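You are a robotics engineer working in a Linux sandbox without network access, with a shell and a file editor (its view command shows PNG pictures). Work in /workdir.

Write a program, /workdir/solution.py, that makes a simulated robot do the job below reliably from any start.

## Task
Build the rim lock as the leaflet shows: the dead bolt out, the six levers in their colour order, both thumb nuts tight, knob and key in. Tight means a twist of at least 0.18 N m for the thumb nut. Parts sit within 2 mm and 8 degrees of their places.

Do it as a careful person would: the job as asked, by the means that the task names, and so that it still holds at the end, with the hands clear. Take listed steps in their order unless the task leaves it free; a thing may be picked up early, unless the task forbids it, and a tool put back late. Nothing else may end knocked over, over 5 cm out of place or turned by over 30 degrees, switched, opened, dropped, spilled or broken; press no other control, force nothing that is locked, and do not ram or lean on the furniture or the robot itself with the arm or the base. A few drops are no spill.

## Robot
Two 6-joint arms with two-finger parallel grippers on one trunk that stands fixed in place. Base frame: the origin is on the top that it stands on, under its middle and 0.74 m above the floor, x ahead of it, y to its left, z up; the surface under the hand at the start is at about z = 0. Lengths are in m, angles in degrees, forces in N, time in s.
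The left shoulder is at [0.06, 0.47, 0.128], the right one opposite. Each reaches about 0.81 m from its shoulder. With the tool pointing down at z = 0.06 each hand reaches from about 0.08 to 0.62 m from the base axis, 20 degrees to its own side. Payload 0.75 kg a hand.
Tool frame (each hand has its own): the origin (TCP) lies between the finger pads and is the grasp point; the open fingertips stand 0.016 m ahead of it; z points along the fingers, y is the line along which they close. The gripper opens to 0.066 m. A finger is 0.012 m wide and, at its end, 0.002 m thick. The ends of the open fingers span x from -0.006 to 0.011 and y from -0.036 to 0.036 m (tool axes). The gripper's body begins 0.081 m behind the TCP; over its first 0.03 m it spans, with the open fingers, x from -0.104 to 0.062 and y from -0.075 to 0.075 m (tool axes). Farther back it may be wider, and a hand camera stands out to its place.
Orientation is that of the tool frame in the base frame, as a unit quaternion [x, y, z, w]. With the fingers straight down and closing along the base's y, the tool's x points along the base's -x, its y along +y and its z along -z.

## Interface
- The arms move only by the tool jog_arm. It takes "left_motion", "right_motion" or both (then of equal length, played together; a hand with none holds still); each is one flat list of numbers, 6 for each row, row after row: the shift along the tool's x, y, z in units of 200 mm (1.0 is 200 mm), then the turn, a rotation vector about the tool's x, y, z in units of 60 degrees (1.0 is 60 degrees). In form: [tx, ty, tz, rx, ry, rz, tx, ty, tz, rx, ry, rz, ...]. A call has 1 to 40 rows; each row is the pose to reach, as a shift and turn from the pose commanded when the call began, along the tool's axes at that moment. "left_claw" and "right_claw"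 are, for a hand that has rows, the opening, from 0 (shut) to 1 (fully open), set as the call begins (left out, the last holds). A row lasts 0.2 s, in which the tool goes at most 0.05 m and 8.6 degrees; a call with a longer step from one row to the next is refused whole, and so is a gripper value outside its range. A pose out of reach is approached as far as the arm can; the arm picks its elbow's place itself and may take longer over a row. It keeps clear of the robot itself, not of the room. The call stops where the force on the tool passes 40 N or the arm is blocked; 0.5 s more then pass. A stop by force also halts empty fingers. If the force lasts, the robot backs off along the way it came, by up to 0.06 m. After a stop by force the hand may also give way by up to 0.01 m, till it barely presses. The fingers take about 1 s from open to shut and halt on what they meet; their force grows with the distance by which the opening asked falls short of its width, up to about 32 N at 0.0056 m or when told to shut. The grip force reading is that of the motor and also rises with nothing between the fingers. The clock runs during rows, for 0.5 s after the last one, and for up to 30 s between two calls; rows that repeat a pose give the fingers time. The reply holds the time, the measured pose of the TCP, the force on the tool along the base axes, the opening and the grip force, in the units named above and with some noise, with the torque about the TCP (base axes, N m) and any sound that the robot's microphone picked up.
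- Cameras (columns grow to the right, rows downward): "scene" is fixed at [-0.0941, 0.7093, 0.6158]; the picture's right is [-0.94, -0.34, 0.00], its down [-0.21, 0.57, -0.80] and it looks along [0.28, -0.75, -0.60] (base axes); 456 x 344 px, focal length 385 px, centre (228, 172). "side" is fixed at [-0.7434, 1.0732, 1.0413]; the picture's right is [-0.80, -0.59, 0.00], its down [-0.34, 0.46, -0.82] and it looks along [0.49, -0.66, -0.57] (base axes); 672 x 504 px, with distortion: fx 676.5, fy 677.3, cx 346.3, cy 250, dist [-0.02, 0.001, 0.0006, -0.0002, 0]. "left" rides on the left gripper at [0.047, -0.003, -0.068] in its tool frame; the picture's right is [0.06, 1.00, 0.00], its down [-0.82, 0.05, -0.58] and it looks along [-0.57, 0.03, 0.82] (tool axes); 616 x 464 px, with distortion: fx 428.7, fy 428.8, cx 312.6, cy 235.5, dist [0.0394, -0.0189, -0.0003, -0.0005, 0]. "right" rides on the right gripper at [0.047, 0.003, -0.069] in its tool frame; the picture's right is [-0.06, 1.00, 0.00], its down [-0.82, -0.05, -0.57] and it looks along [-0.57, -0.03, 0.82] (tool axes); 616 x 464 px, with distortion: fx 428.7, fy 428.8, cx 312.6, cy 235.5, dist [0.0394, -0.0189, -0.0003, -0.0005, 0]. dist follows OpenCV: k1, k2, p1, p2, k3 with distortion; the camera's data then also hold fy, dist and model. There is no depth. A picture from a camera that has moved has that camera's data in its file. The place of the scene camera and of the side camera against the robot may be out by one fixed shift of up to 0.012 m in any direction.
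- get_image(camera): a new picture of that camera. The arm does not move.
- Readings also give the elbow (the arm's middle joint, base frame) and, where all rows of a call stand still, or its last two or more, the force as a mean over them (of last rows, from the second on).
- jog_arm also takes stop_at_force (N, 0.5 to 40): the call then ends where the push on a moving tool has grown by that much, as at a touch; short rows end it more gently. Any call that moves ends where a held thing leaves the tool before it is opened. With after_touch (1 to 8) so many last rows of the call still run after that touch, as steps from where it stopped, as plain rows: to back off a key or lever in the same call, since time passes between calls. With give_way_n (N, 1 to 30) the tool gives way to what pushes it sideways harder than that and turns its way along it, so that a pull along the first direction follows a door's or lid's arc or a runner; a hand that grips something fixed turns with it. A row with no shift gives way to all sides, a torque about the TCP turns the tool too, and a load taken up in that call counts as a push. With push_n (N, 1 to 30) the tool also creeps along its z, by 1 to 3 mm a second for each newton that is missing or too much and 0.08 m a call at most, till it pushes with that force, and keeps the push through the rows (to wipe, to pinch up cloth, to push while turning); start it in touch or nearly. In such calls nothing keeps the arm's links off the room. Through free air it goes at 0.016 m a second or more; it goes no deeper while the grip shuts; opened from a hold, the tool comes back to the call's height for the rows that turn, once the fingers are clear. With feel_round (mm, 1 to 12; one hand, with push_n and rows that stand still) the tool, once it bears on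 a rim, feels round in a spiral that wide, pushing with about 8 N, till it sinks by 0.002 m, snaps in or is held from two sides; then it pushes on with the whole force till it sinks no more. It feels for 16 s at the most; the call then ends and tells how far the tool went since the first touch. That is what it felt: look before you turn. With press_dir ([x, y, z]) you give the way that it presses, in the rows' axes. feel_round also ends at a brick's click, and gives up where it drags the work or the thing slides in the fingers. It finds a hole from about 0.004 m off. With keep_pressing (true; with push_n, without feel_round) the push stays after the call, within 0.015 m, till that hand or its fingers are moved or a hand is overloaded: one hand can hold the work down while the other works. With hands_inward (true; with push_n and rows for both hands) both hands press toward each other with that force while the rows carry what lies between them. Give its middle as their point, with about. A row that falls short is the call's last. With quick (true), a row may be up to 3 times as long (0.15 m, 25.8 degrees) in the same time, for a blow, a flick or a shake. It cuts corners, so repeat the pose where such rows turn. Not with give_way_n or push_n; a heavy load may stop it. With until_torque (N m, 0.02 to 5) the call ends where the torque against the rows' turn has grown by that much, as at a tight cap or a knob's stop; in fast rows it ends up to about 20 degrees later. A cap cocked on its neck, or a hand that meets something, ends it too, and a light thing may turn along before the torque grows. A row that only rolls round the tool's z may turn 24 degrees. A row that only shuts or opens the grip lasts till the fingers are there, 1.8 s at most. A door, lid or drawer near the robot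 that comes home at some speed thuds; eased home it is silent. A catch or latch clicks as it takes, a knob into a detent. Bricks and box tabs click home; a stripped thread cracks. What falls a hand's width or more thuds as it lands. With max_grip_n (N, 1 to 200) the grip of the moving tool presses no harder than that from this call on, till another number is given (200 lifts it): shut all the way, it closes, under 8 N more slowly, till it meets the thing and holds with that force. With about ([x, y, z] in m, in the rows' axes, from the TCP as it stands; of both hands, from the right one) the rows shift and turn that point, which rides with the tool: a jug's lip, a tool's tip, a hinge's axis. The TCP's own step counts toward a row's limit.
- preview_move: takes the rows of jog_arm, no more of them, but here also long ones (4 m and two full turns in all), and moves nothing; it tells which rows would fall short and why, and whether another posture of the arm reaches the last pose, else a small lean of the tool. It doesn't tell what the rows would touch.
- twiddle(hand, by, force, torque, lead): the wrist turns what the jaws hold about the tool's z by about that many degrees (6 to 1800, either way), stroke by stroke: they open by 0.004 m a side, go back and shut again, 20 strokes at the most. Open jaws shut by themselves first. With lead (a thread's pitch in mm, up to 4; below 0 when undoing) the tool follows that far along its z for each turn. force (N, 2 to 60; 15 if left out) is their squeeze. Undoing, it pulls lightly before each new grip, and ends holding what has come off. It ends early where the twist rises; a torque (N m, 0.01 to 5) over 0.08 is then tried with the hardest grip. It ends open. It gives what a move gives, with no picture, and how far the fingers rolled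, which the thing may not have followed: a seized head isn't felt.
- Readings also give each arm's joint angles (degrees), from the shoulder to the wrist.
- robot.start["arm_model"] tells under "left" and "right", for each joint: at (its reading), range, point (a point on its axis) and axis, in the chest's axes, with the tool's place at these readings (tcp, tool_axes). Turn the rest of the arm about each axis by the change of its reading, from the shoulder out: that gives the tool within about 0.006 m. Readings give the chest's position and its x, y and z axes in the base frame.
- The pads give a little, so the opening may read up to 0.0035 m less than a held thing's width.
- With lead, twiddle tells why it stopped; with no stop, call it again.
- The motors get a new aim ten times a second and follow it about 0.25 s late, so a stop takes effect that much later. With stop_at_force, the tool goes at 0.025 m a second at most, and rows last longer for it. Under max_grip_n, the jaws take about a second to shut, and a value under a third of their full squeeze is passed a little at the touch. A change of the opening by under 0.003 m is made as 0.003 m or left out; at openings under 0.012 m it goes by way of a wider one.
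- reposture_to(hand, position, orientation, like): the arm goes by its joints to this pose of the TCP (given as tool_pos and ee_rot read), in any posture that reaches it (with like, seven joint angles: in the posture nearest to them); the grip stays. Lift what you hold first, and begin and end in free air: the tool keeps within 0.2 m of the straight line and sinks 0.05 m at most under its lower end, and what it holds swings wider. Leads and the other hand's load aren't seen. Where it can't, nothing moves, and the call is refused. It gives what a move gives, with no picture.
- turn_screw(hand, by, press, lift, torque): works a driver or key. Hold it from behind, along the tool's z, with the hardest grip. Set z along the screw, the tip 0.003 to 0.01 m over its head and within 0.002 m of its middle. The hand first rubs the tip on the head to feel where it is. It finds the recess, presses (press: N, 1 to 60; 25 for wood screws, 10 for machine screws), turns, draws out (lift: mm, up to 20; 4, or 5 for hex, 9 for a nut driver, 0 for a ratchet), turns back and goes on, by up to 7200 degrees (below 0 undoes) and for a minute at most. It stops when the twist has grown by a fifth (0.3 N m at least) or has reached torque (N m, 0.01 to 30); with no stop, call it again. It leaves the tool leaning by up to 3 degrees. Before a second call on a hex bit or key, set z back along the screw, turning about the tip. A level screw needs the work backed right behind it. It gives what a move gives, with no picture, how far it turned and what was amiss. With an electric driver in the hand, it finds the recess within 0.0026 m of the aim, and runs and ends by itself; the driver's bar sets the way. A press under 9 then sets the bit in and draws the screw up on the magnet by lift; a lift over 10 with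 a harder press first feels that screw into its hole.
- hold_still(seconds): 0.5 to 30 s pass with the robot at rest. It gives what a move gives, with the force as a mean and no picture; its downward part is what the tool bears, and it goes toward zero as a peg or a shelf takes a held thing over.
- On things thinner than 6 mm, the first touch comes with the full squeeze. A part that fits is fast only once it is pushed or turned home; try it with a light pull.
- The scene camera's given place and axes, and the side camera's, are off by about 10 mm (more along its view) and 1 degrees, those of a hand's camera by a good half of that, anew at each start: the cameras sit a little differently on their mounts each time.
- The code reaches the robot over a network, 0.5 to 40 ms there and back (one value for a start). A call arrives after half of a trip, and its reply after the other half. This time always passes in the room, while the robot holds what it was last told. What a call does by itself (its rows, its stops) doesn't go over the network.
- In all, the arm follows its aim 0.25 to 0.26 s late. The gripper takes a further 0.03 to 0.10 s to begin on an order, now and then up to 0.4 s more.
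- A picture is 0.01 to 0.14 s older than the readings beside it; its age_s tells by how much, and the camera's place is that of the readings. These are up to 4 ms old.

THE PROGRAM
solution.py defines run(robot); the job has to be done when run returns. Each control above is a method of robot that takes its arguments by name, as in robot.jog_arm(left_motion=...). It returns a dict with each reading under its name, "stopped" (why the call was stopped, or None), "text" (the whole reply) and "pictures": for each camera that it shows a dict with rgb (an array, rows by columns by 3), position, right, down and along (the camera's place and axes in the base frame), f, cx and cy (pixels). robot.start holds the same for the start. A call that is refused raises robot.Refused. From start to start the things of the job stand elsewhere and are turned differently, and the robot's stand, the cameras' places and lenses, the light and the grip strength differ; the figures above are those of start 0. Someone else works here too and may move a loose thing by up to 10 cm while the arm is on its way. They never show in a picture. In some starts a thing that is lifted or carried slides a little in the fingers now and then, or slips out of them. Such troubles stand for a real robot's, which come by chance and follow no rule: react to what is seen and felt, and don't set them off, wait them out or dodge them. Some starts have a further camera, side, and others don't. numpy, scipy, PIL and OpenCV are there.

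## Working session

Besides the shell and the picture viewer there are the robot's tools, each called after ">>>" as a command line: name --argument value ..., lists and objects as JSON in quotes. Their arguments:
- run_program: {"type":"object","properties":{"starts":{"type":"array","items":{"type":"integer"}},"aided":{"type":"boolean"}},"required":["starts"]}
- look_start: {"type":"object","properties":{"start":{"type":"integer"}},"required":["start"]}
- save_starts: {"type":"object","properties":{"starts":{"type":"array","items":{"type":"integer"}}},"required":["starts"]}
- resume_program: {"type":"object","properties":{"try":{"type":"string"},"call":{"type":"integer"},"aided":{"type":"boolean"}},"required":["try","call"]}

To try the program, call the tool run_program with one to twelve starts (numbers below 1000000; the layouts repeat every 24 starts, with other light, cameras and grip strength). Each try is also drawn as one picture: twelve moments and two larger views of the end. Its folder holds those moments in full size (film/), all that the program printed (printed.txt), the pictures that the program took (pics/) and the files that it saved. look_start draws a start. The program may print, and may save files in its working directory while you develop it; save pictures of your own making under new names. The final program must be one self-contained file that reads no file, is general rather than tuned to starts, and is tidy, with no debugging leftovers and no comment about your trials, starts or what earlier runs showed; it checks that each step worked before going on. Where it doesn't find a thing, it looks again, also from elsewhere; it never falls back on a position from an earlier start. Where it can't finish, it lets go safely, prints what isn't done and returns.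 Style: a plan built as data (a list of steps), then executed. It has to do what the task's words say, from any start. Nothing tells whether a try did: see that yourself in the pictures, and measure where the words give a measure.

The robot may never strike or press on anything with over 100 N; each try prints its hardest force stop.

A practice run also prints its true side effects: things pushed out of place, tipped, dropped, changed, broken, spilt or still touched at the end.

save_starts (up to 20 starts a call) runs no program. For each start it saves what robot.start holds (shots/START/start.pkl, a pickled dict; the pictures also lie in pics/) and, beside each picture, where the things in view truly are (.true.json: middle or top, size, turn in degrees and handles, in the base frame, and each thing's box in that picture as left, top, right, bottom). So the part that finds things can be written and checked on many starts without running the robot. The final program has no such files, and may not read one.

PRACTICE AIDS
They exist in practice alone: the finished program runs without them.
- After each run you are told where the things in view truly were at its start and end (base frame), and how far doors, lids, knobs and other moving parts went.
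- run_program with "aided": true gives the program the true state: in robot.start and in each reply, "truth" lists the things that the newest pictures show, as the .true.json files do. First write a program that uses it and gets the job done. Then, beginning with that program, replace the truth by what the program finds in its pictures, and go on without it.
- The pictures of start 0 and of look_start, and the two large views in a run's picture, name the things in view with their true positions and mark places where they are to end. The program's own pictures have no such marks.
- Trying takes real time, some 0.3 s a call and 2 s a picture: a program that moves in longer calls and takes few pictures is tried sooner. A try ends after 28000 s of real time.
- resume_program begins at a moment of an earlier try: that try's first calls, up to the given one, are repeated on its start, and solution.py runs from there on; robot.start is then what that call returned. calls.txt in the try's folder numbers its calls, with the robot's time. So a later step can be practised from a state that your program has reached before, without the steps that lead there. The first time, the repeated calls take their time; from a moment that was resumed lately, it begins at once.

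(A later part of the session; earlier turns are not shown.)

>>> run_program --starts '[2000,2004,2008,2009,2011,2012]'

```text
start 2000: the program ran to its end; ended at 1418 s after 843 calls; force stops 0; side effects: none; picture: runs/040_start2000/film.png
truly, at the start (base frame, m): dead bolt middle [0.042, -0.205, 0.031], turned -100.0 degrees; red-marked lever middle [0.098, 0.199, 0.021], turned -78.0 degrees; white-marked lever middle [0.021, 0.283, 0.021], turned -78.0 degrees; blue-marked lever middle [0.155, 0.211, 0.021], turned -78.0 degrees; black-marked lever middle [0.078, 0.295, 0.021], turned -78.0 degrees; green-marked lever middle [0.041, 0.187, 0.021], turned -78.0 degrees; purple-marked lever middle [0.135, 0.307, 0.021], turned -78.0 degrees; packing washer middle [0.142, -0.321, 0.022], turned -100.0 degrees; key bush middle [0.068, 0.014, 0.005], turned -126.0 degrees; latch bolt middle [0.097, -0.215, 0.029], turned -100.0 degrees; knob follower middle [0.224, -0.242, 0.01], turned -167.0 degrees; latch spring middle [0.024, -0.31, 0.016], turned 170.0 degrees; rim lock cover middle [0.295, 0.199, 0.03], turned -104.0 degrees; door knob middle [0.29, -0.317, 0.023], turned 68.0 degrees; pipe key middle [0.153, -0.255, 0.042], turned -100.0 degrees; thumb nut middle [0.326, 0.02, 0.007], turned 38.0 degrees
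truly, at the end (base frame, m): dead bolt middle [0.177, -0.025, 0.022], turned -90.0 degrees; red-marked lever middle [0.179, 0.005, 0.015], turned -88.0 degrees; white-marked lever middle [0.179, 0.005, 0.018], turned -88.0 degrees; blue-marked lever middle [0.179, 0.005, 0.02], turned -88.0 degrees; black-marked lever middle [0.179, 0.005, 0.022], turned -88.0 degrees; green-marked lever middle [0.179, 0.006, 0.025], turned -89.0 degrees; purple-marked lever middle [0.178, 0.005, 0.027], turned -90.0 degrees; packing washer middle [0.176, 0.024, 0.03], turned -70.0 degrees; key bush middle [0.152, -0.008, 0.016], turned 11.0 degrees; latch bolt middle [0.211, -0.038, 0.02], turned -89.0 degrees; knob follower middle [0.21, -0.013, 0.021], turned -88.0 degrees; latch spring middle [0.21, 0.022, 0.023], turned 1.0 degrees; rim lock cover middle [0.183, -0.009, 0.041], turned -89.0 degrees; door knob middle [0.211, -0.016, 0.048], turned 92.0 degrees; pipe key middle [0.152, -0.008, 0.05], turned -89.0 degrees; thumb nut middle [0.15, -0.056, 0.042], turned 14.0 degrees
The lock is built.

start 2004: the program ran to its end; ended at 2053 s after 1042 calls; force stops 0; side effects: none; picture: runs/040_start2004/film.png
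truly, at the start (base frame, m): dead bolt middle [0.037, -0.198, 0.031], turned -91.0 degrees; red-marked lever middle [0.074, 0.185, 0.021], turned -86.0 degrees; white-marked lever middle [0.009, 0.279, 0.021], turned -86.0 degrees; blue-marked lever middle [0.132, 0.19, 0.021], turned -86.0 degrees; black-marked lever middle [0.067, 0.283, 0.021], turned -86.0 degrees; green-marked lever middle [0.016, 0.181, 0.021], turned -86.0 degrees; purple-marked lever middle [0.125, 0.287, 0.021], turned -86.0 degrees; packing washer middle [0.153, -0.296, 0.022], turned -91.0 degrees; key bush middle [0.255, -0.151, 0.007], turned 29.0 degrees; latch bolt middle [0.093, -0.199, 0.029], turned -91.0 degrees; knob follower middle [-0.028, -0.155, 0.008], turned -80.0 degrees; latch spring middle [0.036, -0.304, 0.016], turned 179.0 degrees; rim lock cover middle [0.292, 0.26, 0.03], turned -115.0 degrees; door knob middle [-0.025, -0.215, 0.034], turned -70.0 degrees; pipe key middle [0.154, -0.229, 0.042], turned -91.0 degrees; thumb nut middle [0.269, -0.072, 0.007], turned 70.0 degrees
truly, at the end (base frame, m): dead bolt middle [0.177, -0.026, 0.022], turned -90.0 degrees; red-marked lever middle [0.179, 0.004, 0.015], turned -89.0 degrees; white-marked lever middle [0.179, 0.004, 0.018], turned -89.0 degrees; blue-marked lever middle [0.178, 0.005, 0.02], turned -89.0 degrees; black-marked lever middle [0.179, 0.005, 0.022], turned -89.0 degrees; green-marked lever middle [0.179, 0.004, 0.025], turned -87.0 degrees; purple-marked lever middle [0.179, 0.004, 0.027], turned -89.0 degrees; packing washer middle [0.176, 0.024, 0.03], turned -77.0 degrees; key bush middle [0.152, -0.008, 0.016], turned 34.0 degrees; latch bolt middle [0.21, -0.039, 0.02], turned -90.0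 degrees; knob follower middle [0.21, -0.014, 0.021], turned -90.0 degrees; latch spring middle [0.21, 0.021, 0.023], turned 0.0 degrees; rim lock cover middle [0.182, -0.01, 0.041], turned -90.0 degrees; door knob middle [0.21, -0.018, 0.048], turned -90.0 degrees; pipe key middle [0.152, -0.008, 0.05], turned -90.0 degrees; thumb nut middle [0.15, -0.057, 0.042], turned 40.0 degrees
latch: the latch does not sit right
latch: the fingers did not get to the latch
latch: the fingers did not get to the latch
latch: the fingers did not get to the latch
latch: the fingers did not close on the latch as they should
latch: the fingers did not close on the latch as they should
latch: the fingers did not close on the latch as they should
latch: the fingers did not close on the latch as they should
latch: the fingers did not close on the latch as they should
latch: the fingers did not close on the latch as they should
follower: the follower does not sit right
The lock is built.

start 2008: the program ran to its end; ended at 1412 s after 813 calls; force stops 0; side effects: none; picture: runs/040_start2008/film.png
truly, at the start (base frame, m): dead bolt middle [0.234, 0.192, 0.031], turned 89.0 degrees; red-marked lever middle [0.213, -0.17, 0.021], turned 95.0 degrees; white-marked lever middle [0.28, -0.262, 0.021], turned 95.0 degrees; blue-marked lever middle [0.156, -0.175, 0.021], turned 95.0 degrees; black-marked lever middle [0.222, -0.268, 0.021], turned 95.0 degrees; green-marked lever middle [0.271, -0.165, 0.021], turned 95.0 degrees; purple-marked lever middle [0.164, -0.273, 0.021], turned 95.0 degrees; packing washer middle [0.117, 0.29, 0.022], turned 89.0 degrees; key bush middle [0.306, 0.244, 0.005], turned 166.0 degrees; latch bolt middle [0.178,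 0.193, 0.029], turned 89.0 degrees; knob follower middle [0.038, 0.356, 0.012], turned -179.0 degrees; latch spring middle [0.235, 0.298, 0.016], turned -1.0 degrees; rim lock cover middle [0.016, -0.249, 0.03], turned 80.0 degrees; door knob middle [0.022, -0.091, 0.034], turned 56.0 degrees; pipe key middle [0.117, 0.223, 0.042], turned 89.0 degrees; thumb nut middle [0.15, 0.371, 0.007], turned 24.0 degrees
truly, at the end (base frame, m): dead bolt middle [0.123, 0.024, 0.022], turned 90.0 degrees; red-marked lever middle [0.122, -0.006, 0.015], turned 88.0 degrees; white-marked lever middle [0.122, -0.006, 0.018], turned 88.0 degrees; blue-marked lever middle [0.121, -0.005, 0.02], turned 90.0 degrees; black-marked lever middle [0.121, -0.006, 0.022], turned 90.0 degrees; green-marked lever middle [0.121, -0.006, 0.025], turned 89.0 degrees; purple-marked lever middle [0.121, -0.006, 0.027], turned 90.0 degrees; packing washer middle [0.123, -0.025, 0.03], turned 67.0 degrees; key bush middle [0.147, 0.007, 0.016], turned -159.0 degrees; latch bolt middle [0.089, 0.039, 0.02], turned 90.0 degrees; knob follower middle [0.089, 0.014, 0.021], turned 89.0 degrees; latch spring middle [0.089, -0.021, 0.024], turned -179.0 degrees; rim lock cover middle [0.117, 0.009, 0.041], turned 90.0 degrees; door knob middle [0.089, 0.017, 0.048], turned 89.0 degrees; pipe key middle [0.147, 0.007, 0.05], turned 90.0 degrees; thumb nut middle [0.15, -0.039, 0.042], turned 58.0 degrees
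white lever: the white lever does not sit right
The lock is built.

start 2009: the program ran to its end; ended at 1219 s after 704 calls; force stops 0; side effects: none; picture: runs/040_start2009/film.png
truly, at the start (base frame, m): dead bolt middle [0.032, -0.219, 0.031], turned -90.0 degrees; red-marked lever middle [0.082, 0.199, 0.021], turned -85.0 degrees; white-marked lever middle [0.015, 0.291, 0.021], turned -85.0 degrees; blue-marked lever middle [0.14, 0.205, 0.021], turned -85.0 degrees; black-marked lever middle [0.073, 0.297, 0.021], turned -85.0 degrees; green-marked lever middle [0.025, 0.193, 0.021], turned -85.0 degrees; purple-marked lever middle [0.131, 0.302, 0.021], turned -85.0 degrees; packing washer middle [0.149, -0.316, 0.022], turned -90.0 degrees; key bush middle [0.355, -0.071, 0.005], turned -75.0 degrees; latch bolt middle [0.088, -0.22, 0.029], turned -90.0 degrees; knob follower middle [-0.037, -0.318, 0.008], turned 88.0 degrees; latch spring middle [0.032, -0.325, 0.016], turned 180.0 degrees; rim lock cover middle [0.291, 0.251, 0.03], turned -73.0 degrees; door knob middle [0.207, -0.309, 0.034], turned -161.0 degrees; pipe key middle [0.15, -0.249, 0.042], turned -90.0 degrees; thumb nut middle [0.285, -0.075, 0.007], turned -128.0 degrees
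truly, at the end (base frame, m): dead bolt middle [0.177, -0.026, 0.022], turned -90.0 degrees; red-marked lever middle [0.179, 0.004, 0.015], turned -90.0 degrees; white-marked lever middle [0.178, 0.004, 0.018], turned -92.0 degrees; blue-marked lever middle [0.179, 0.004, 0.02], turned -90.0 degrees; black-marked lever middle [0.18, 0.004, 0.022], turned -88.0 degrees; green-marked lever middle [0.179, 0.004, 0.025], turned -90.0 degrees; purple-marked lever middle [0.18, 0.004, 0.027], turned -89.0 degrees; packing washer middle [0.177, 0.023, 0.03], turned -27.0 degrees; key bush middle [0.153, -0.008, 0.016], turned -124.0 degrees; latch bolt middle [0.211, -0.04, 0.02], turned -90.0 degrees; knob follower middle [0.211, -0.015, 0.021], turned -90.0 degrees; latch spring middle [0.211, 0.02, 0.024], turned 1.0 degrees; rim lock cover middle [0.183, -0.011, 0.041], turned -90.0 degrees; door knob middle [0.211, -0.018, 0.048], turned -90.0 degrees; pipe key middle [0.153, -0.008, 0.05], turned -90.0 degrees; thumb nut middle [0.15, -0.057, 0.042], turned -124.0 degrees
The lock is built.

start 2011: the program ran to its end; ended at 1202 s after 688 calls; force stops 0; side effects: none; picture: runs/040_start2011/film.png
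truly, at the start (base frame, m): dead bolt middle [0.07, -0.189, 0.031], turned -96.0 degrees; red-marked lever middle [0.099, 0.181, 0.021], turned -81.0 degrees; white-marked lever middle [0.027, 0.269, 0.021], turned -81.0 degrees; blue-marked lever middle [0.156, 0.19, 0.021], turned -81.0 degrees; black-marked lever middle [0.084, 0.278, 0.021], turned -81.0 degrees; green-marked lever middle [0.042, 0.172, 0.021], turned -81.0 degrees; purple-marked lever middle [0.141, 0.287, 0.021], turned -81.0 degrees; latch bolt middle [0.125, -0.196, 0.029], turned -96.0 degrees; knob follower middle [-0.016, -0.307, 0.008], turned 53.0 degrees; latch spring middle [0.059, -0.295, 0.016], turned 174.0 degrees; rim lock cover middle [0.288, 0.257, 0.03], turned -90.0 degrees; door knob middle [0.356, -0.262, 0.034], turned -147.0 degrees; pipe key middle [0.184, -0.231, 0.042], turned -96.0 degrees; thumb nut middle [0.292, -0.062, 0.007], turned 88.0 degrees; thumb nut middle [0.306, 0.049, 0.007], turned 11.0 degrees; leaflet middle [0.495, -0.015, 0.133], turned -90.0 degrees
truly, at the end (base frame, m): dead bolt middle [0.177, -0.026, 0.022], turned -90.0 degrees; red-marked lever middle [0.18, 0.005, 0.015], turned -88.0 degrees; white-marked lever middle [0.179, 0.005, 0.018], turned -91.0 degrees; blue-marked lever middle [0.18, 0.005, 0.02], turned -89.0 degrees; black-marked lever middle [0.179, 0.005, 0.022], turned -92.0 degrees; green-marked lever middle [0.179, 0.005, 0.025], turned -92.0 degrees; purple-marked lever middle [0.179, 0.005, 0.027], turned -90.0 degrees; latch bolt middle [0.211, -0.039, 0.02], turned -91.0 degrees; knob follower middle [0.21, -0.014, 0.021], turned -89.0 degrees; latch spring middle [0.211, 0.021, 0.023], turned 0.0 degrees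; rim lock cover middle [0.182, -0.009, 0.041], turned -90.0 degrees; door knob middle [0.21, -0.017, 0.048], turned -89.0 degrees; pipe key middle [0.152, -0.007, 0.05], turned -90.0 degrees; thumb nut middle [0.15, 0.039, 0.042], turned 86.0 degrees; thumb nut middle [0.15, -0.056, 0.042], turned -23.0 degrees; cover board middle [0.288, 0.257, 0.011], turned -90.0 degrees
The lock is built.

start 2012: the program ran to its end; ended at 2103 s after 1270 calls; force stops 0; side effects: none; picture: runs/040_start2012/film.png
truly, at the start (base frame, m): dead bolt middle [0.057, -0.205, 0.031], turned -90.0 degrees; red-marked lever middle [0.088, 0.178, 0.021], turned -94.0 degrees; white-marked lever middle [0.038, 0.28, 0.021], turned -94.0 degrees; blue-marked lever middle [0.146, 0.173, 0.021], turned -94.0 degrees; black-marked lever middle [0.096, 0.275, 0.021], turned -94.0 degrees; green-marked lever middle [0.031, 0.182, 0.021], turned -94.0 degrees; purple-marked lever middle [0.154, 0.271, 0.021], turned -94.0 degrees; packing washer middle [0.175, -0.302, 0.022], turned -90.0 degrees; key bush middle [0.253, -0.374, 0.005], turned 164.0 degrees; latch bolt middle [0.113, -0.205, 0.029], turned -90.0 degrees; knob follower middle [0.208, -0.274, 0.024], turned 76.0 degrees; latch spring middle [0.057, -0.311, 0.016], turned -180.0 degrees; rim lock cover middle [0.312, 0.206, 0.03], turned -93.0 degrees; door knob middle [-0.016, -0.292, 0.034], turned -108.0 degrees; pipe key middle [0.175, -0.235, 0.042], turned -90.0 degrees; thumb nut middle [0.335, -0.37, 0.007], turned 125.0 degrees
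truly, at the end (base frame, m): dead bolt middle [0.177, -0.026, 0.022], turned -91.0 degrees; red-marked lever middle [0.18, 0.004, 0.015], turned -88.0 degrees; white-marked lever middle [0.18, 0.004, 0.018], turned -88.0 degrees; blue-marked lever middle [0.179, 0.004, 0.02], turned -90.0 degrees; black-marked lever middle [0.179, 0.004, 0.022], turned -91.0 degrees; green-marked lever middle [0.179, 0.004, 0.025], turned -91.0 degrees; purple-marked lever middle [0.179, 0.004, 0.027], turned -92.0 degrees; packing washer middle [0.177, 0.023, 0.03], turned -77.0 degrees; key bush middle [0.153, -0.008, 0.016], turned -35.0 degrees; latch bolt middle [0.211, -0.04, 0.02], turned -91.0 degrees; knob follower middle [0.211, -0.014, 0.021], turned -91.0 degrees; latch spring middle [0.211, 0.02, 0.023], turned -1.0 degrees; rim lock cover middle [0.183, -0.01, 0.041], turned -90.0 degrees; door knob middle [0.211, -0.018, 0.048], turned 178.0 degrees; pipe key middle [0.153, -0.007, 0.05], turned -90.0 degrees; thumb nut middle [0.15, -0.057, 0.042], turned 156.0 degrees
white lever: the white lever does not go in
The lock is built.
```

```bash
cd /workdir && cp solution.py keep/solution_040.py && ls runs/040_start2004 && ls runs/040_start2004/pics | wc -l && head -5 runs/040_start2004/calls.txt && du -sh runs/040_start2004
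```

```text
calls.txt
film
film.png
pics
printed.txt
solution.py
344
1 7.3 s reposture_to
2 14.1 s reposture_to
3 17.1 s jog_arm
4 20.8 s jog_arm
5 20.8 s get_image
66M	runs/040_start2004
```

View /workdir/runs/040_start2004/film.png

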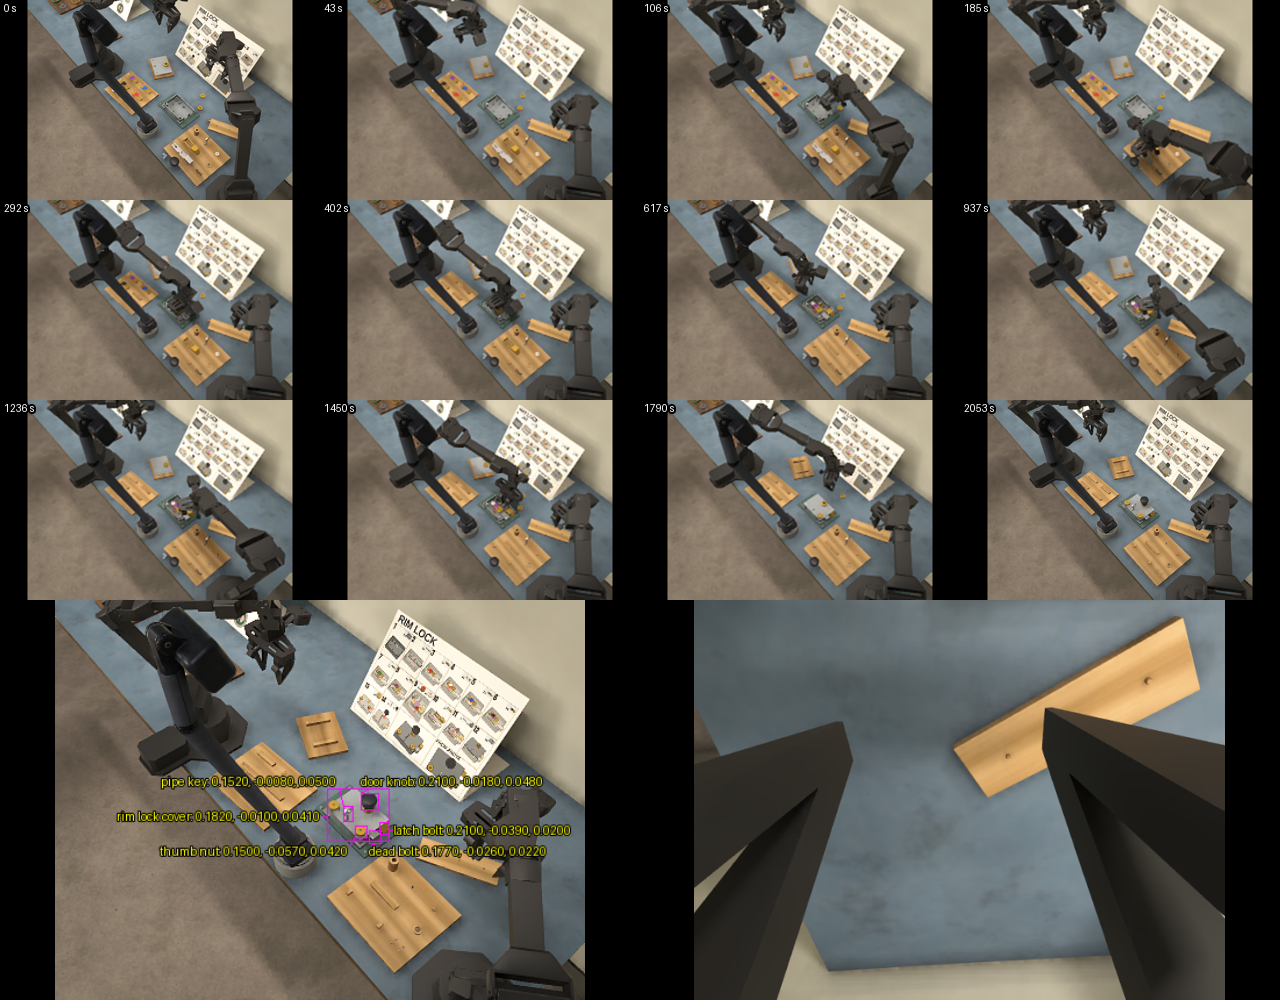

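```bash
cd /workdir && ls runs/040_start2004/pics | sed -n '1,6p;150,260p' | tr '\n' ' '; echo; grep get_image runs/040_start2004/calls.txt | awk '{printf "%d:%s:%s ", NR,$1,$2}' | tr ' ' '\n' | sed -n '120,250p' | tr '\n' ' '; cat src/85_builder.py
```

```text
000_left.json 000_left.png 000_right.json 000_right.png 000_scene.json 000_scene.png 318_left.png 330_left.json 330_left.png 342_left.json 342_left.png 346_right.json 346_right.png 356_right.json 356_right.png 363_right.json 363_right.png 366_right.json 366_right.png 376_right.json 376_right.png 396_right.json 396_right.png 399_left.json 399_left.png 404_left.json 404_left.png 406_left.json 406_left.png 409_right.json 409_right.png 413_right.json 413_right.png 428_right.json 428_right.png 430_right.json 430_right.png 433_left.json 433_left.png 437_left.json 437_left.png 454_left.json 454_left.png 456_left.json 456_left.png 459_right.json 459_right.png 465_left.json 465_left.png 483_right.json 483_right.png 485_right.json 485_right.png 489_left.json 489_left.png 495_right.json 495_right.png 516_left.json 516_left.png 518_left.json 518_left.png 521_right.json 521_right.png 526_left.json 526_left.png 538_left.json 538_left.png 540_left.json 540_left.png 543_right.json 543_right.png 549_left.json 549_left.png 566_right.json 566_right.png 568_right.json 568_right.png 571_left.json 571_left.png 576_right.json 576_right.png 588_right.json 588_right.png 590_right.json 590_right.png 593_left.json 593_left.png 599_right.json 599_right.png 620_left.json 620_left.png 622_left.json 622_left.png 625_right.json 625_right.png 630_left.json 630_left.png 642_left.json 642_left.png 644_left.json 644_left.png 650_right.json 650_right.png 657_right.json 657_right.png 660_right.json 660_right.png 669_right.json 669_right.png 682_right.json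 682_right.png 685_left.json 685_left.png 689_right.json 689_right.png 693_right.json 693_right.png 
120:710:1467.8 121:715:1473.8 122:717:1475.7 123:720:1483.1 124:725:1514.9 125:733:1525.6 126:750:1548.2 127:754:1558.5 128:756:1560.2 129:760:1568.9 130:769:1581.5 131:770:1581.8 132:772:1583.6 133:786:1600.1 134:789:1607.5 135:792:1614.9 136:796:1624.5 137:808:1639.8 138:818:1657.3 139:829:1675.2 140:837:1690.4 141:846:1706.1 142:854:1720.9 143:863:1736.8 144:872:1762.0 145:884:1779.6 146:886:1782.7 147:889:1790.5 148:893:1798.9 149:900:1809.4 150:901:1809.7 151:903:1811.5 152:913:1830.4 153:925:1849.4 154:933:1864.1 155:941:1879.0 156:950:1894.6 157:960:1920.8 158:969:1946.0 159:981:1964.8 160:984:1970.2 161:995:1983.6 162:997:1986.2 163:1009:2000.9 164:1012:2008.0 165:1014:2012.0 166:1017:2017.4 167:1025:2030.0 168:1041:2048.5 

# ---------------------------------------------------------------- building the lock

THREAD_START = 5.0  # how high a nut stands when it meets the thread
RUNNING_TWIST, TIGHT_TWIST, AMPLE_TWIST = 0.15, 0.20, 0.24  # N m beyond the wrist's friction


class Builder(Handler):
    """Carries out the steps of the plan."""

    def choose(self, part, good_enough):
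        """The best Move to the seat and, unless that is cheap, the best one to a free spot; one of them is not None."""
        for daring in (0, 1.2, 3, 6):
            planner = Planner(self.rig, self.bench, part, daring)
            move = planner.direct(part.place)
            aside = None if move and move.cost < good_enough else planner.roundabout()
            if move or aside:
                return move, aside
        raise Snag(f"there is no way to take the {part.name}")

    def fetch(self, part):
        """Takes a part with a grip that can also fit it; if there is no good one, first puts it down better."""
        for go in range(5):
            if go:
                self.bench.find(part)
            move, aside = self.choose(part, 12 + 8 * go)
            note("move", move and (move.arm.side, round(move.cost, 1), move.take.opening, move.take.short, move.leave.opening, move.leave.short, round(180 - lean(move.take.place @ move.grip.place)), round(180 - lean(move.leave.place @ move.grip.place))))
            note("aside" if aside else "-", aside and (aside.arm.side, round(aside.cost, 1), aside.take.opening, aside.take.short, aside.leave.opening, aside.leave.short, round(180 - lean(aside.take.place @ aside.grip.place)), round(180 - lean(aside.leave.place @ aside.grip.place))))
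            if move and not (aside and aside.cost < move.cost):
                self.take(part, move)
                return move.arm
            self.take(part, aside)
            self.set_down(aside.arm)
        raise Snag(f"the {part.name} does not come to lie well")

    def plan_leave(self, step, arm, before=None):
        """How the part, as it sits in the hand, can be left on its seat; else it is put down to be taken anew."""
        part, grip, seats = arm.held, self.held_grip(arm), arm.held.seats()
        if before:
            seats = [(apart(before.place, seat)[1] / 5, seat) for _, seat in seats]
        leave = Planner(self.rig, self.bench, part).leave(arm, grip, seats, step.drop + min(step.drop, 2.5))
        if leave is None or not step.allows(grip, 5):
            self.set_down(arm)
            raise Snag(f"the {part.name} sat badly in the fingers")
        return leave

    def peek(self, arm):
        """Looks at the case past a part that hides it, from a little aside."""
        home, shape, room = arm.hand, self.landmark()[0], self.rig.room(arm)
        blockers, options = [(arm.held.shape, inv(arm.camera) @ arm.in_hand, 1.5)], []
        view = self.rig.picture(arm)
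        for spin in spins(45):
            hand = at(*apply(spin, (30, 0, 12))) @ home
            if posture_cost(arm, hand) is not None and room.gap(hand_bulk(round(arm.width)), hand) > 8:
                place = inv(hand @ arm.camera) @ self.bench.case.place
                options.append((len(view.visible(shape, place, blockers + view.blockers([]))[0]), hand))
        if options:
            arm.glide(max(options, key=lambda option: option[0])[1])
            self.set_by_case(self.rig.picture(arm))
            arm.glide(home)

    def sink(self, step, arm, tip, gate, goal, end):
        """Takes a frame on the hand down by way of a gate to a height over its goal; tells whether it got there."""
        arm.settle(raised(gate, step.entry + 3.5), tip, (0.9, 0.9, 2, 2, 2, 1.5 * step.play[2]), goes=5)
        note("over", arm.miss(goal, tip), end)
        led, coaxing = tip, step.coaxing if arm.held.grip.slant < 20 else PECKING
        if step.through:
            led = self.lower(arm, gate, tip, step.entry, step.through.height, step.play, 1.2, coaxing)
            coaxing = step.through.coaxing
        if led is None or self.lower(arm, goal, led, step.entry, end, step.play, step.enough, coaxing) is None:
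            return False
        if step.slide is not None:
            arm.settle(goal @ at(step.slide, 0, end + 0.5), tip, (0.5, 1, 2, 3, 3, 3), goes=3, free=False)
            note("slid", arm.miss(goal, tip))
        return True

    def insert(self, step, arm):
        """Brings the part in the hand down onto its seat; returns how to leave it there."""
        base, case = arm.held.base, self.bench.case
        guide = self.bench.named(step.through.name)[0] if step.through else base
        leave, up = self.plan_leave(step, arm), at(*apply(rz(heading(case.place)), (*step.beside, step.entry + 10)))
        self.rig.travel(arm, up @ leave.place @ inv(arm.in_hand))
        for _ in range(6):
            self.check_hold(arm)
            view = self.rig.picture(arm)
            self.look_in_hand(view)
            if not self.set_by_case(view):
                self.peek(arm)
            elif guide is not case:
                self.look_at_part(view, guide, spread(.5, .4, .05, .05, .05, .4))
            leave = self.plan_leave(step, arm, leave)
            if apart(arm.hand @ arm.in_hand, leave.place)[1] > 5:
                self.rig.travel(arm, up @ leave.place @ inv(arm.in_hand))
                continue
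            goal = at(*apply(base.place @ step.seat, step.lead)) @ rz(heading(case.place))
            tip, end = arm.in_hand @ inv(leave.place) @ goal, THREAD_START if step.screwed else leave.short
            gate = level(guide.place @ inv(case.place @ guide.seat) @ goal, goal[2, 3]) if step.through else goal
            if self.sink(step, arm, tip, gate, goal, end):
                return leave
            arm.glide(raised(goal, step.entry + 6) @ inv(tip))
            arm.glide(up @ goal @ inv(tip))
        self.set_down(arm)
        raise Snag(f"the {step.name} does not go in")

    def grip_nut(self, arm, nut):
        """Turns the open hand back, centres its axis on the nut and shuts it; returns how far it may turn."""
        def centre(within):
            goal = pose(rz(heading(arm.hand)) @ rx(180), apply(nut.place, (0, 0, 4.5)))
            on_axis = inv(from_step(arm.offsets[9:])) @ at(0, 0, FINGER_TIP)
            return arm.settle(goal, on_axis, (within, within, 1.2 * within, 2, 2, 20), 4)

        room, load = self.rig.room(arm, nut), hand_bulk(round(arm.width))
        angles = [a for a in range(-165, 166, 15) if room.gap(load, arm.fix @ arm.chain(np.r_[arm.q[:5], a])[-1]) < 1]
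        first = max([a + 15 for a in angles if a < arm.q[5]], default=-165)
        last = min([a - 15 for a in angles if a > arm.q[5]], default=165)
        if not centre(2.5):
            raise Snag("the hand is not over the nut")
        arm.roll(first, 23)
        if not self.look_at_part(self.rig.picture(arm), nut, spread(.5, .5, .5, .1, .1, .1)):
            raise Snag("the nut does not show between the fingers")
        centre(1.1)
        note("centred", to_step(inv(self.bench.case.place) @ nut.place)[:3])
        arm.work_fingers(0)
        if arm.width < 23:
            raise Snag("the fingers did not close on the nut")
        return last

    def screw(self, arm, nut):
        """Runs a nut down its stud in strokes of the wrist, slowly near the end, and tightens it; the fingers end open."""
        arm.roll(min(arm.aim[5] + 90, 165), 5, until_torque=RUNNING_TWIST)
        friction, opening = [], 34
        self.let_go(arm, opening, arm.hand @ arm.in_hand)
        nut.cov = spread(.5, .5, .5, .5, .5, .5)
        for _ in range(14):
            last = self.grip_nut(arm, nut)
            arm.roll(arm.aim[5] + 3, 1.5)
            friction.append(arm.twist)
            stride = 21 if self.off_seat(nut, nut.step.seat)[2] > 2.2 else 5
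            free = arm.twist < AMPLE_TWIST and arm.roll(last, stride, until_torque=RUNNING_TWIST)
            note("stroke", len(friction), free, friction[-1], arm.twist, arm.width, arm.q[5], arm.force)
            tight = not free and self.tighten(arm, min(np.median(friction), 0.1))
            arm.work_fingers(opening)
            if tight:
                return
            nut.place = raised(nut.place, -0.7 * free)
        raise Snag("the nut does not come tight")

    def tighten(self, arm, friction):
        """Turns on by a few degrees at most, as the fingers then slide; tells whether the wrist bears the twist wanted."""
        twists = []
        while len(twists) < 3 or len(twists) < 6 and np.mean(twists[-3:]) < AMPLE_TWIST:
            arm.roll(arm.aim[5] + (1 if twists else 3), 3.1)
            note("  tighten", arm.q[5], arm.aim[5] - arm.q[5], arm.twist, arm.width)
            twists.append(arm.twist - friction)
        return np.mean(twists[-3:]) > TIGHT_TWIST

    def off_seat(self, part, seat):
        """The step from a seat in the case's axes to the part's place, about the part's middle."""
        middle = at(*part.kind.middle)
        return to_step(inv(self.bench.case.place @ seat @ middle) @ part.place @ middle)

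    def see_seat(self, part, seat, view):
        """How far a view shows the part off a seat; None if it does not show there."""
        self.set_by_case(view)
        part.place, part.cov = self.bench.case.place @ seat, spread(1.2, 1, 0.7, 2, 2, 2)
        if not self.look_at_part(view, part, 0):
            return None
        if part.kind.stacked and self.bench.likeness([view], part.kind, part.place) < 0.25:
            return None
        miss, middle = self.off_seat(part, seat), at(*part.kind.middle)
        note("seated", miss, self.bench.likeness([view], part.kind, part.place))
        turned = rz(miss[5] * (len(part.kind.twins) == 1))
        part.place = self.bench.case.place @ seat @ middle @ at(*miss[:2], 0) @ turned @ inv(middle)
        return miss

    def look_at_seat(self, part, seat, earlier=()):
        point = apply(self.bench.case.place @ seat, part.kind.patch).mean(axis=0)
        return self.rig.look(point, 140 + part.kind.size / 2, unlike=earlier)

    def seated(self, step, part, views=()):
        """Whether the part is on its seat, by the views given or by one more; if so, it belongs to the lock from now on."""
        seat, views = part.base.seat @ step.seat, list(views)
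        for k in range(len(views) + 1):
            view = views[k] if k < len(views) else self.look_at_seat(part, seat, views)
            miss = view and self.see_seat(part, seat, view)
            if miss is not None and np.all(step.limits[0] < miss) and np.all(miss < step.limits[1]):
                part.seat = seat
                return True
        return False

    def on_thread(self, step, nut):
        miss = self.off_seat(nut, step.seat)
        return np.linalg.norm(miss[:2]) < 3 and miss[2] < THREAD_START + 2.5 and lean(nut.place) < 12

    def fit(self, step):
        """Takes a part, brings it to its seat and checks that it sits there."""
        part = min((part for part in self.bench.named(step.name) if part.seat is None), key=lambda part: part.place is None)
        part.step, part.base = step, self.bench.named(step.on)[0]
        if not part.sure:
            last, seat = part.place, part.base.seat @ step.seat
            near = last is not None and np.linalg.norm(self.off_seat(part, seat)[:2]) < 6
            if near and not step.screwed and self.seated(step, part):
                return
            part.place = last
            self.bench.find(part)
        part.sure = False
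        if step.screwed and self.on_thread(step, part):
            part.place = level(part.place, part.place[2, 3])
            move = Planner(self.rig, self.bench, part).direct(part.place)
            if move is None:
                raise Lost("the nut on its stud is out of reach")
            arm = move.arm
            self.grasp(part, move)
        else:
            arm = self.fetch(part)
            leave = self.insert(step, arm)
        if step.screwed:
            self.screw(arm, part)
        else:
            self.let_go(arm, leave.opening, leave.place)
        self.back_off(arm)
        if not self.seated(step, part, [self.rig.picture(arm)]):
            raise Snag(f"the {part.name} does not sit right")

    def push_out(self, step):
        """Where a bolt has come to lie too far in, the shut fingertips push it out by a face of its head."""
        part, views, tips = self.bench.named(step.name)[0], [], at(PAD_MIDDLE, 0, FINGER_TIP)
        for _ in range(6):
            views += filter(None, [self.look_at_seat(part, part.seat, views[-1:])])
            miss = self.see_seat(part, part.seat, views[-1]) if views else None
            if miss is None:
                continue
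            if miss[0] > -1:
                return
            start = at(step.face - 7, 0, 12)
            options = [(posture_cost(arm, part.place @ start @ spin @ DOWN @ inv(tips)), arm, start @ spin @ DOWN)
                       for arm in self.rig.arms for spin in (rz(90), rz(-90))]
            _, arm, start = min((option for option in options if option[0] is not None), key=lambda option: option[0])
            arm.take_aim()
            self.rig.travel(arm, raised(part.place @ start @ inv(tips), 25), 0)
            arm.work_fingers(0)
            self.set_by_case(self.rig.picture(arm))
            arm.settle(raised(part.place @ start, 14), tips, (1.5, 1, 3, 2, 2, 2), goes=3)
            arm.glide(part.place @ start @ inv(tips))
            arm.settle(part.place @ start, tips, (1.5, 1.5, 1, 2, 2, 2), goes=3)
            touch = part.shape.gap(hand_bulk(0), start @ inv(tips))
            goal = part.place @ at(touch - miss[0], 0, 0) @ start
            for _ in range(5):
                left = (inv(part.place) @ (goal - arm.hand @ tips)[:, 3])[0]
                note("push", left, arm.miss(goal, tips), arm.force)
                if left < 0.3:
                    break
                arm.nudge(goal, tips, (1.5, 0.4, 1, 2, 2, 2), free=False)
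            arm.glide(raised(part.place @ start @ inv(tips), 30))
        raise Lost(f"the {part.name} does not come out far enough")

    def carry_out(self, step):
        for arm in self.rig.arms:
            arm.caution = CAUTION
        for _ in range(12):
            try:
                for arm in self.rig.arms if self.snagged else ():
                    self.recover(arm)
                self.snagged = False
                return step.action(self, step)
            except Snag as snag:
                print(f"{step.name}: {snag}")
                note("SNAG", snag)
                self.snagged = True
        raise Lost(f"the {step.name} could not be fitted")

    def withdraw(self):
        """Leaves both hands empty and clear of the work, as far as they can be."""
        for arm, _ in itertools.product(self.rig.arms, range(2)):
            try:
                if self.snagged:
                    self.recover(arm)
                self.rig.park(arm)
            except (Snag, Lost) as trouble:
                print(f"The {arm.side} hand could not withdraw: {trouble}")
                self.snagged = True
```

```bash
cd /workdir && cat > dev/mont.py <<'EOF'
import sys,glob,cv2,numpy as np
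run=sys.argv[1];ims=[]
for k in sys.argv[2:]:
    f=glob.glob(f'/workdir/runs/{run}/pics/{int(k):03d}_*.png')[0];im=cv2.imread(f);im=cv2.resize(im,(616,464))
    cv2.putText(im,f.split('/')[-1],(5,20),0,0.7,(0,255,255),2);ims.append(im)
n=3 if len(ims)>4 else 2
while len(ims)%n: ims.append(ims[0]*0)
cv2.imwrite('/workdir/tmp/a.png',np.vstack([np.hstack(ims[i:i+n]) for i in range(0,len(ims),n)]))
EOF
python3 dev/mont.py 040_start2004 376 396 399 404 406 409 413 428 430; cat src/80_fitter.py
```

```text
# ---------------------------------------------------------------- handling parts

ARM_DOUBT = spread(0.8, 0.8, 0.8, 0.25, 0.25, 0.25)  # of a calibrated camera's place
CASE_PLAY = spread(0.8, 0.8, 0, 0, 0, 0.4)
PADS = at(PAD_MIDDLE, 0, FINGER_TIP - 3)
SLIDES = spread(1, 0.3, 0.8, 1, 3, 1), spread(4, 0.5, 4, 4, 14, 4)  # of a part between the pads: usual, and after a slip
CLAMPED = spread(0.3, 0.3, 0.3, 1, 0.4, 1)  # the same for a part that is held by its faces
# What is tried where a part does not sink: lifting it so far, coming down shifted or tilted so, stirring or feeling so far.
Coax = collections.namedtuple("Coax", "lift offset stir feel", defaults=(0, np.eye(4), 0, 0))
FEELING = Coax(), Coax(), Coax(feel=3), Coax(2.5), Coax(2.5, feel=4), Coax(2.5, at(1.5, 0, 0)), Coax(2.5, at(-1.5, 0, 0), feel=4)
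PECKING = (Coax(), Coax(), Coax(2.5), Coax(stir=1.5), Coax(2.5), Coax(2.5, at(0.8, 0, 0)), Coax(2.5, at(-0.8, 0, 0)),
           Coax(2.5, stir=2.2), Coax(2.5, at(1.5, 0, 0)), Coax(2.5, at(-1.5, 0, 0)), Coax(2.5, stir=2.8))
ROCKING = (Coax(), Coax(), Coax(stir=1.5), *[Coax(0, at(0, 0, 10) @ rz(way) @ rx(tilt) @ rz(-way) @ at(0, 0, -10), 1.5)
                                             for tilt in (2.5, 4.5) for way in (0, 180, 90, 270)])


def note(*words):
    pass


class Handler:
    """Takes parts up and puts them down, looking before and after."""

    def __init__(self, rig, bench):
        self.rig, self.bench, self.snagged = rig, bench, False

    def in_sight(self, view, *without):
        """What may hide a thing in this view, the part in the hand included."""
        arm, blockers = view.arm, view.blockers(self.rig.standing(*without))
        if arm.held and arm.held not in without:
            blockers.append((arm.held.shape, inv(arm.camera) @ arm.in_hand, 1.5))
        return blockers

    def landmark(self):
        """What shows of the case, with its cover once that is on, and the things that this stands for."""
        case, cover = self.bench.case, self.bench.named("cover")[0]
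        if cover.seat is not None:
            return Shape().add(case.shape).add(cover.shape), (case, cover)
        return case.shape, (case,)

    def set_by_case(self, view):
        """Sets the hand's place right by the case in a view; what is off in the level is partly put down to the case."""
        arm, case, (shape, things) = view.arm, self.bench.case, self.landmark()
        place, _, fit = view.observe(shape, case.place, ARM_DOUBT + CASE_PLAY, self.in_sight(view, *things))
        note("case", fit.score, fit.count, to_step(inv(case.place) @ place))
        if fit.score < 0.3 or fit.count < 40:
            return False
        seen = to_step(inv(case.place) @ inv(view.fix) @ place)
        shift = level(case.place @ from_step(seen * (0.6, 0.6, 0, 0, 0, 0.5)) @ inv(case.place), 0)
        for thing in self.bench.lock():
            thing.place = shift @ thing.place
        arm.fix = view.fix = case.place @ inv(place) @ view.fix
        return True

    def look_at_part(self, view, part, doubt):
        """Refines the place of a part that lies somewhere; tells whether it showed there, and that way round."""
        (place, cov, fit), *others = [view.observe(part.shape, part.place @ spin, part.cov + doubt, self.in_sight(view, part))
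                                      for spin in (np.eye(4), *part.kind.lookalikes)]
        note(part.name, fit.score, fit.count, to_step(inv(part.place) @ place), *[other.score for _, _, other in others])
        there = fit.score > max([part.kind.plain] + [0.9 * other.score for _, _, other in others])
        if there:
            part.place, part.cov = place, cov
        return there

    def see_held(self, view, slide, moved=np.eye(4)):
        """Observes the part in the hand, as moved about the pads and with a doubt of how it slid."""
        arm, axes = view.arm, carry(inv(view.arm.in_hand) @ PADS)
        guess = arm.hand @ PADS @ moved @ inv(PADS) @ arm.in_hand
        return view.observe(arm.held.shape, guess, arm.held.cov + axes @ slide @ axes.T, view.blockers([]))

    def believe_held(self, arm, place, cov, fit):
        note("in hand", fit.score, fit.count, to_step(inv(PADS) @ inv(arm.hand) @ place @ inv(arm.in_hand) @ PADS))
        if fit.score > 0.7 * arm.held.kind.plain:
            arm.in_hand, arm.held.cov = inv(arm.hand) @ place, cov

    def look_in_hand(self, view):
        """Finds how the part sits between the fingers."""
        def better(one, other, lead):
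            return one if one[2].score > other[2].score + lead and one[2].evidence > other[2].evidence else other

        part = view.arm.held
        if part.grip.edgewise:
            return
        best = better(self.see_held(view, SLIDES[1]), self.see_held(view, SLIDES[0]), 0.06)
        if best[2].score < part.kind.plain + 0.1:
            for angle, depth in itertools.product((-40, -20, 0, 20, 40), (0, 5)):
                best = better(self.see_held(view, SLIDES[1], at(0, 0, depth) @ ry(angle)), best, 0.1)
        if part.kind.blind:
            doubt, blockers = best[1] + spread(.3, .3, .3, .5, .5, 6), view.blockers([])
            best = max((view.observe(part.shape, best[0] @ spin, doubt, blockers) for spin in (np.eye(4), *part.kind.blind)),
                       key=lambda option: option[2].score)
        self.believe_held(view.arm, *best)

    def check_hold(self, arm):
        if arm.lost_hold:
            raise Snag(f"the {arm.held.name} slipped")

    def grasp(self, part, move):
        """Looks at a part from just above it and shuts the fingers on it."""
        arm, grip, short = move.arm, move.grip, move.take.short
        turned = inv(part.place) @ move.take.place
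        part.tried.append((arm, move.take.place @ grip.place))
        arm.take_aim()
        self.rig.travel(arm, move.take.place @ grip.place @ at(0, 0, -HOVER), move.take.opening)
        if not self.look_at_part(self.rig.picture(arm), part, ARM_DOUBT):
            raise Snag(f"the {part.name} is not where it was")
        tips = at(PAD_MIDDLE, 0, FINGER_TIP)
        goal = raised(part.place, short) @ turned @ grip.place @ tips
        arm.glide(goal @ at(0, 0, -14) @ inv(tips))
        arm.settle(goal @ at(0, 0, -14), tips, (2, 1.3, 4, 2, 2, 2), goes=3)
        arm.glide(goal @ at(0, 0, -2.5) @ inv(tips))
        if short:
            # a thin part is taken with the fingertips resting on what it lies on
            arm.settle(raised(goal, 1), tips, (1.3, 1.3, 1.5, 1.5, 2, 1.5), goes=4)
            for _ in range(2):
                arm.nudge(raised(goal, -short - 0.5), tips, (1, 1, 1, 1.5, 2, 1.5), free=False)
        else:
            arm.settle(goal, tips, (1.3, 1.5, 0.7, 1.5, 2, 1.5))
        note("before grip", arm.miss(goal, tips), short, arm.force)
        if np.linalg.norm(arm.miss(goal, tips)[:3]) > 4:
            raise Snag(f"the fingers did not get to the {part.name}")
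        arm.work_fingers(0, relax=not short)
        note("after grip", arm.miss(goal, tips), arm.width)
        if not -4.5 < arm.width - grip.width < 2 or arm.width < 1.5:
            raise Snag(f"the fingers did not close on the {part.name} as they should")
        arm.held, arm.in_hand, arm.hold_width = part, inv(arm.hand) @ part.place @ turned, arm.width
        off = (inv(grip.place) @ inv(arm.in_hand))[1, 3]
        arm.in_hand, part.cov, part.grip = at(0, off, 0) @ arm.in_hand, spread(.3, .3, .3, .5, .5, .5), grip
        part.tried.pop()
        arm.doubt_sag(0.2)

    def take(self, part, move):
        self.grasp(part, move)
        move.arm.lift(30, pace=0.2)
        self.check_hold(move.arm)
        if move.grip.edgewise:
            self.believe_held(move.arm, *self.see_held(self.rig.picture(move.arm), CLAMPED))

    def lower(self, arm, goal, tip, start, end, play, enough, coaxing=PECKING):
        """Feels a frame on the hand down onto a goal, from one height to another.

        Returns that frame as it had to be shifted or tilted on the way, or None if it did not get near enough.
        """
        height = lowest = -arm.miss(goal, tip)[2]
        stalls, allowed, as_hand = 0, (*play[:2], 0.5, 1, 1, play[2]), rz(heading(inv(tip)))
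        while height > end + (enough if stalls else 0.7) and stalls < len(coaxing):
            coax, wary = coaxing[stalls], height > start - 4 or stalls
            led, target = tip @ as_hand @ coax.offset @ inv(as_hand), max(end - 0.5 - stalls, height - (3 if wary else 6))
            touch = max(target, min(height - 0.3, start)) if wary else target
            if coax.lift:
                arm.nudge(raised(goal, height + coax.lift), led, allowed, free=False)
            arm.nudge(raised(goal, touch), led, allowed, touch - target, free=False)
            stuck = -arm.miss(goal, tip)[2] > lowest - 1.5
            if stuck and coax.stir:
                arm.stir(tip, coax.stir * np.array([1, 1, min(play[2], 2.5)]))
            if stuck and coax.feel:
                arm.feel(coax.feel)
            self.check_hold(arm)
            wanted, height = height - target, -arm.miss(goal, tip)[2]
            note("  lower", stalls, arm.miss(goal, tip), arm.force)
            stalls, tip = (0, led) if lowest - height > min(wanted, 3) / 2 else (stalls + 1, tip)
            lowest = min(lowest, height)
        return tip if height < end + enough else None

    def let_go(self, arm, opening, place):
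        arm.work_fingers(opening)
        arm.held.place, arm.held = place, None
        arm.doubt_sag(0.2)

    def back_off(self, arm):
        arm.glide(arm.hand @ at(0, 0, -HOVER - 5))

    def held_grip(self, arm):
        return Grip(inv(arm.in_hand), round(arm.hold_width + 1), topple=arm.held.grip.topple)

    def set_down(self, arm):
        """Puts the part in the hand on a free spot of the table, as upright as it can."""
        part = arm.held
        self.look_in_hand(self.rig.picture(arm))
        grip = self.held_grip(arm)
        leave = Planner(self.rig, self.bench, part).put_aside(arm, grip)
        if leave is None or not self.rig.way(arm, raised(leave.place, 20) @ grip.place):
            return self.leave_here(arm)
        note("set down", to_step(leave.place), lean(leave.place), leave.short, 180 - lean(leave.place @ grip.place))
        self.rig.travel(arm, raised(leave.place, 20) @ grip.place)
        self.check_hold(arm)
        goal = at(*leave.place[:3, 3])
        tip = arm.in_hand @ inv(leave.place) @ goal
        arm.glide(raised(goal, leave.short + 6) @ inv(tip))
        self.lower(arm, goal, tip, 6, leave.short - 1.5, (3, 3, 5), 4)
        self.let_go(arm, leave.opening + 4, leave.place)
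        self.back_off(arm)

    def leave_here(self, arm):
        """Lowers the part in the hand to whatever is under it, and lets it go."""
        start, room, load = arm.hand, self.rig.room(arm), arm.bulk()
        depth = next(depth for depth in itertools.count(0, 2) if room.gap(load, raised(start, -depth - 2)) < 0)
        arm.glide(raised(start, -depth))
        self.let_go(arm, arm.width + 7, arm.hand @ arm.in_hand)
        arm.glide(start)

    def recover(self, arm):
        """Gets a hand clear after a snag, with nothing in it."""
        arm.take_aim()
        if arm.held and arm.lost_hold:
            part, place = arm.held, arm.hand @ arm.in_hand
            point = apply(place, part.kind.middle)
            floor = CASE_STOREYS[1] if covers(self.bench.case, point) else self.bench.support(point)
            part.place, arm.held = raised(place, min(0, floor + 6 - point[2])), None
        if not arm.held and arm.width > 1 and arm.gripping:
            arm.work_fingers(arm.width + 7)
        if arm.hand[2, 3] < 100 and self.rig.things[0].shape.gap(arm.bulk(), raised(arm.hand, 35)) > 3:
            arm.lift(35)
        if arm.held:
            self.set_down(arm)
```

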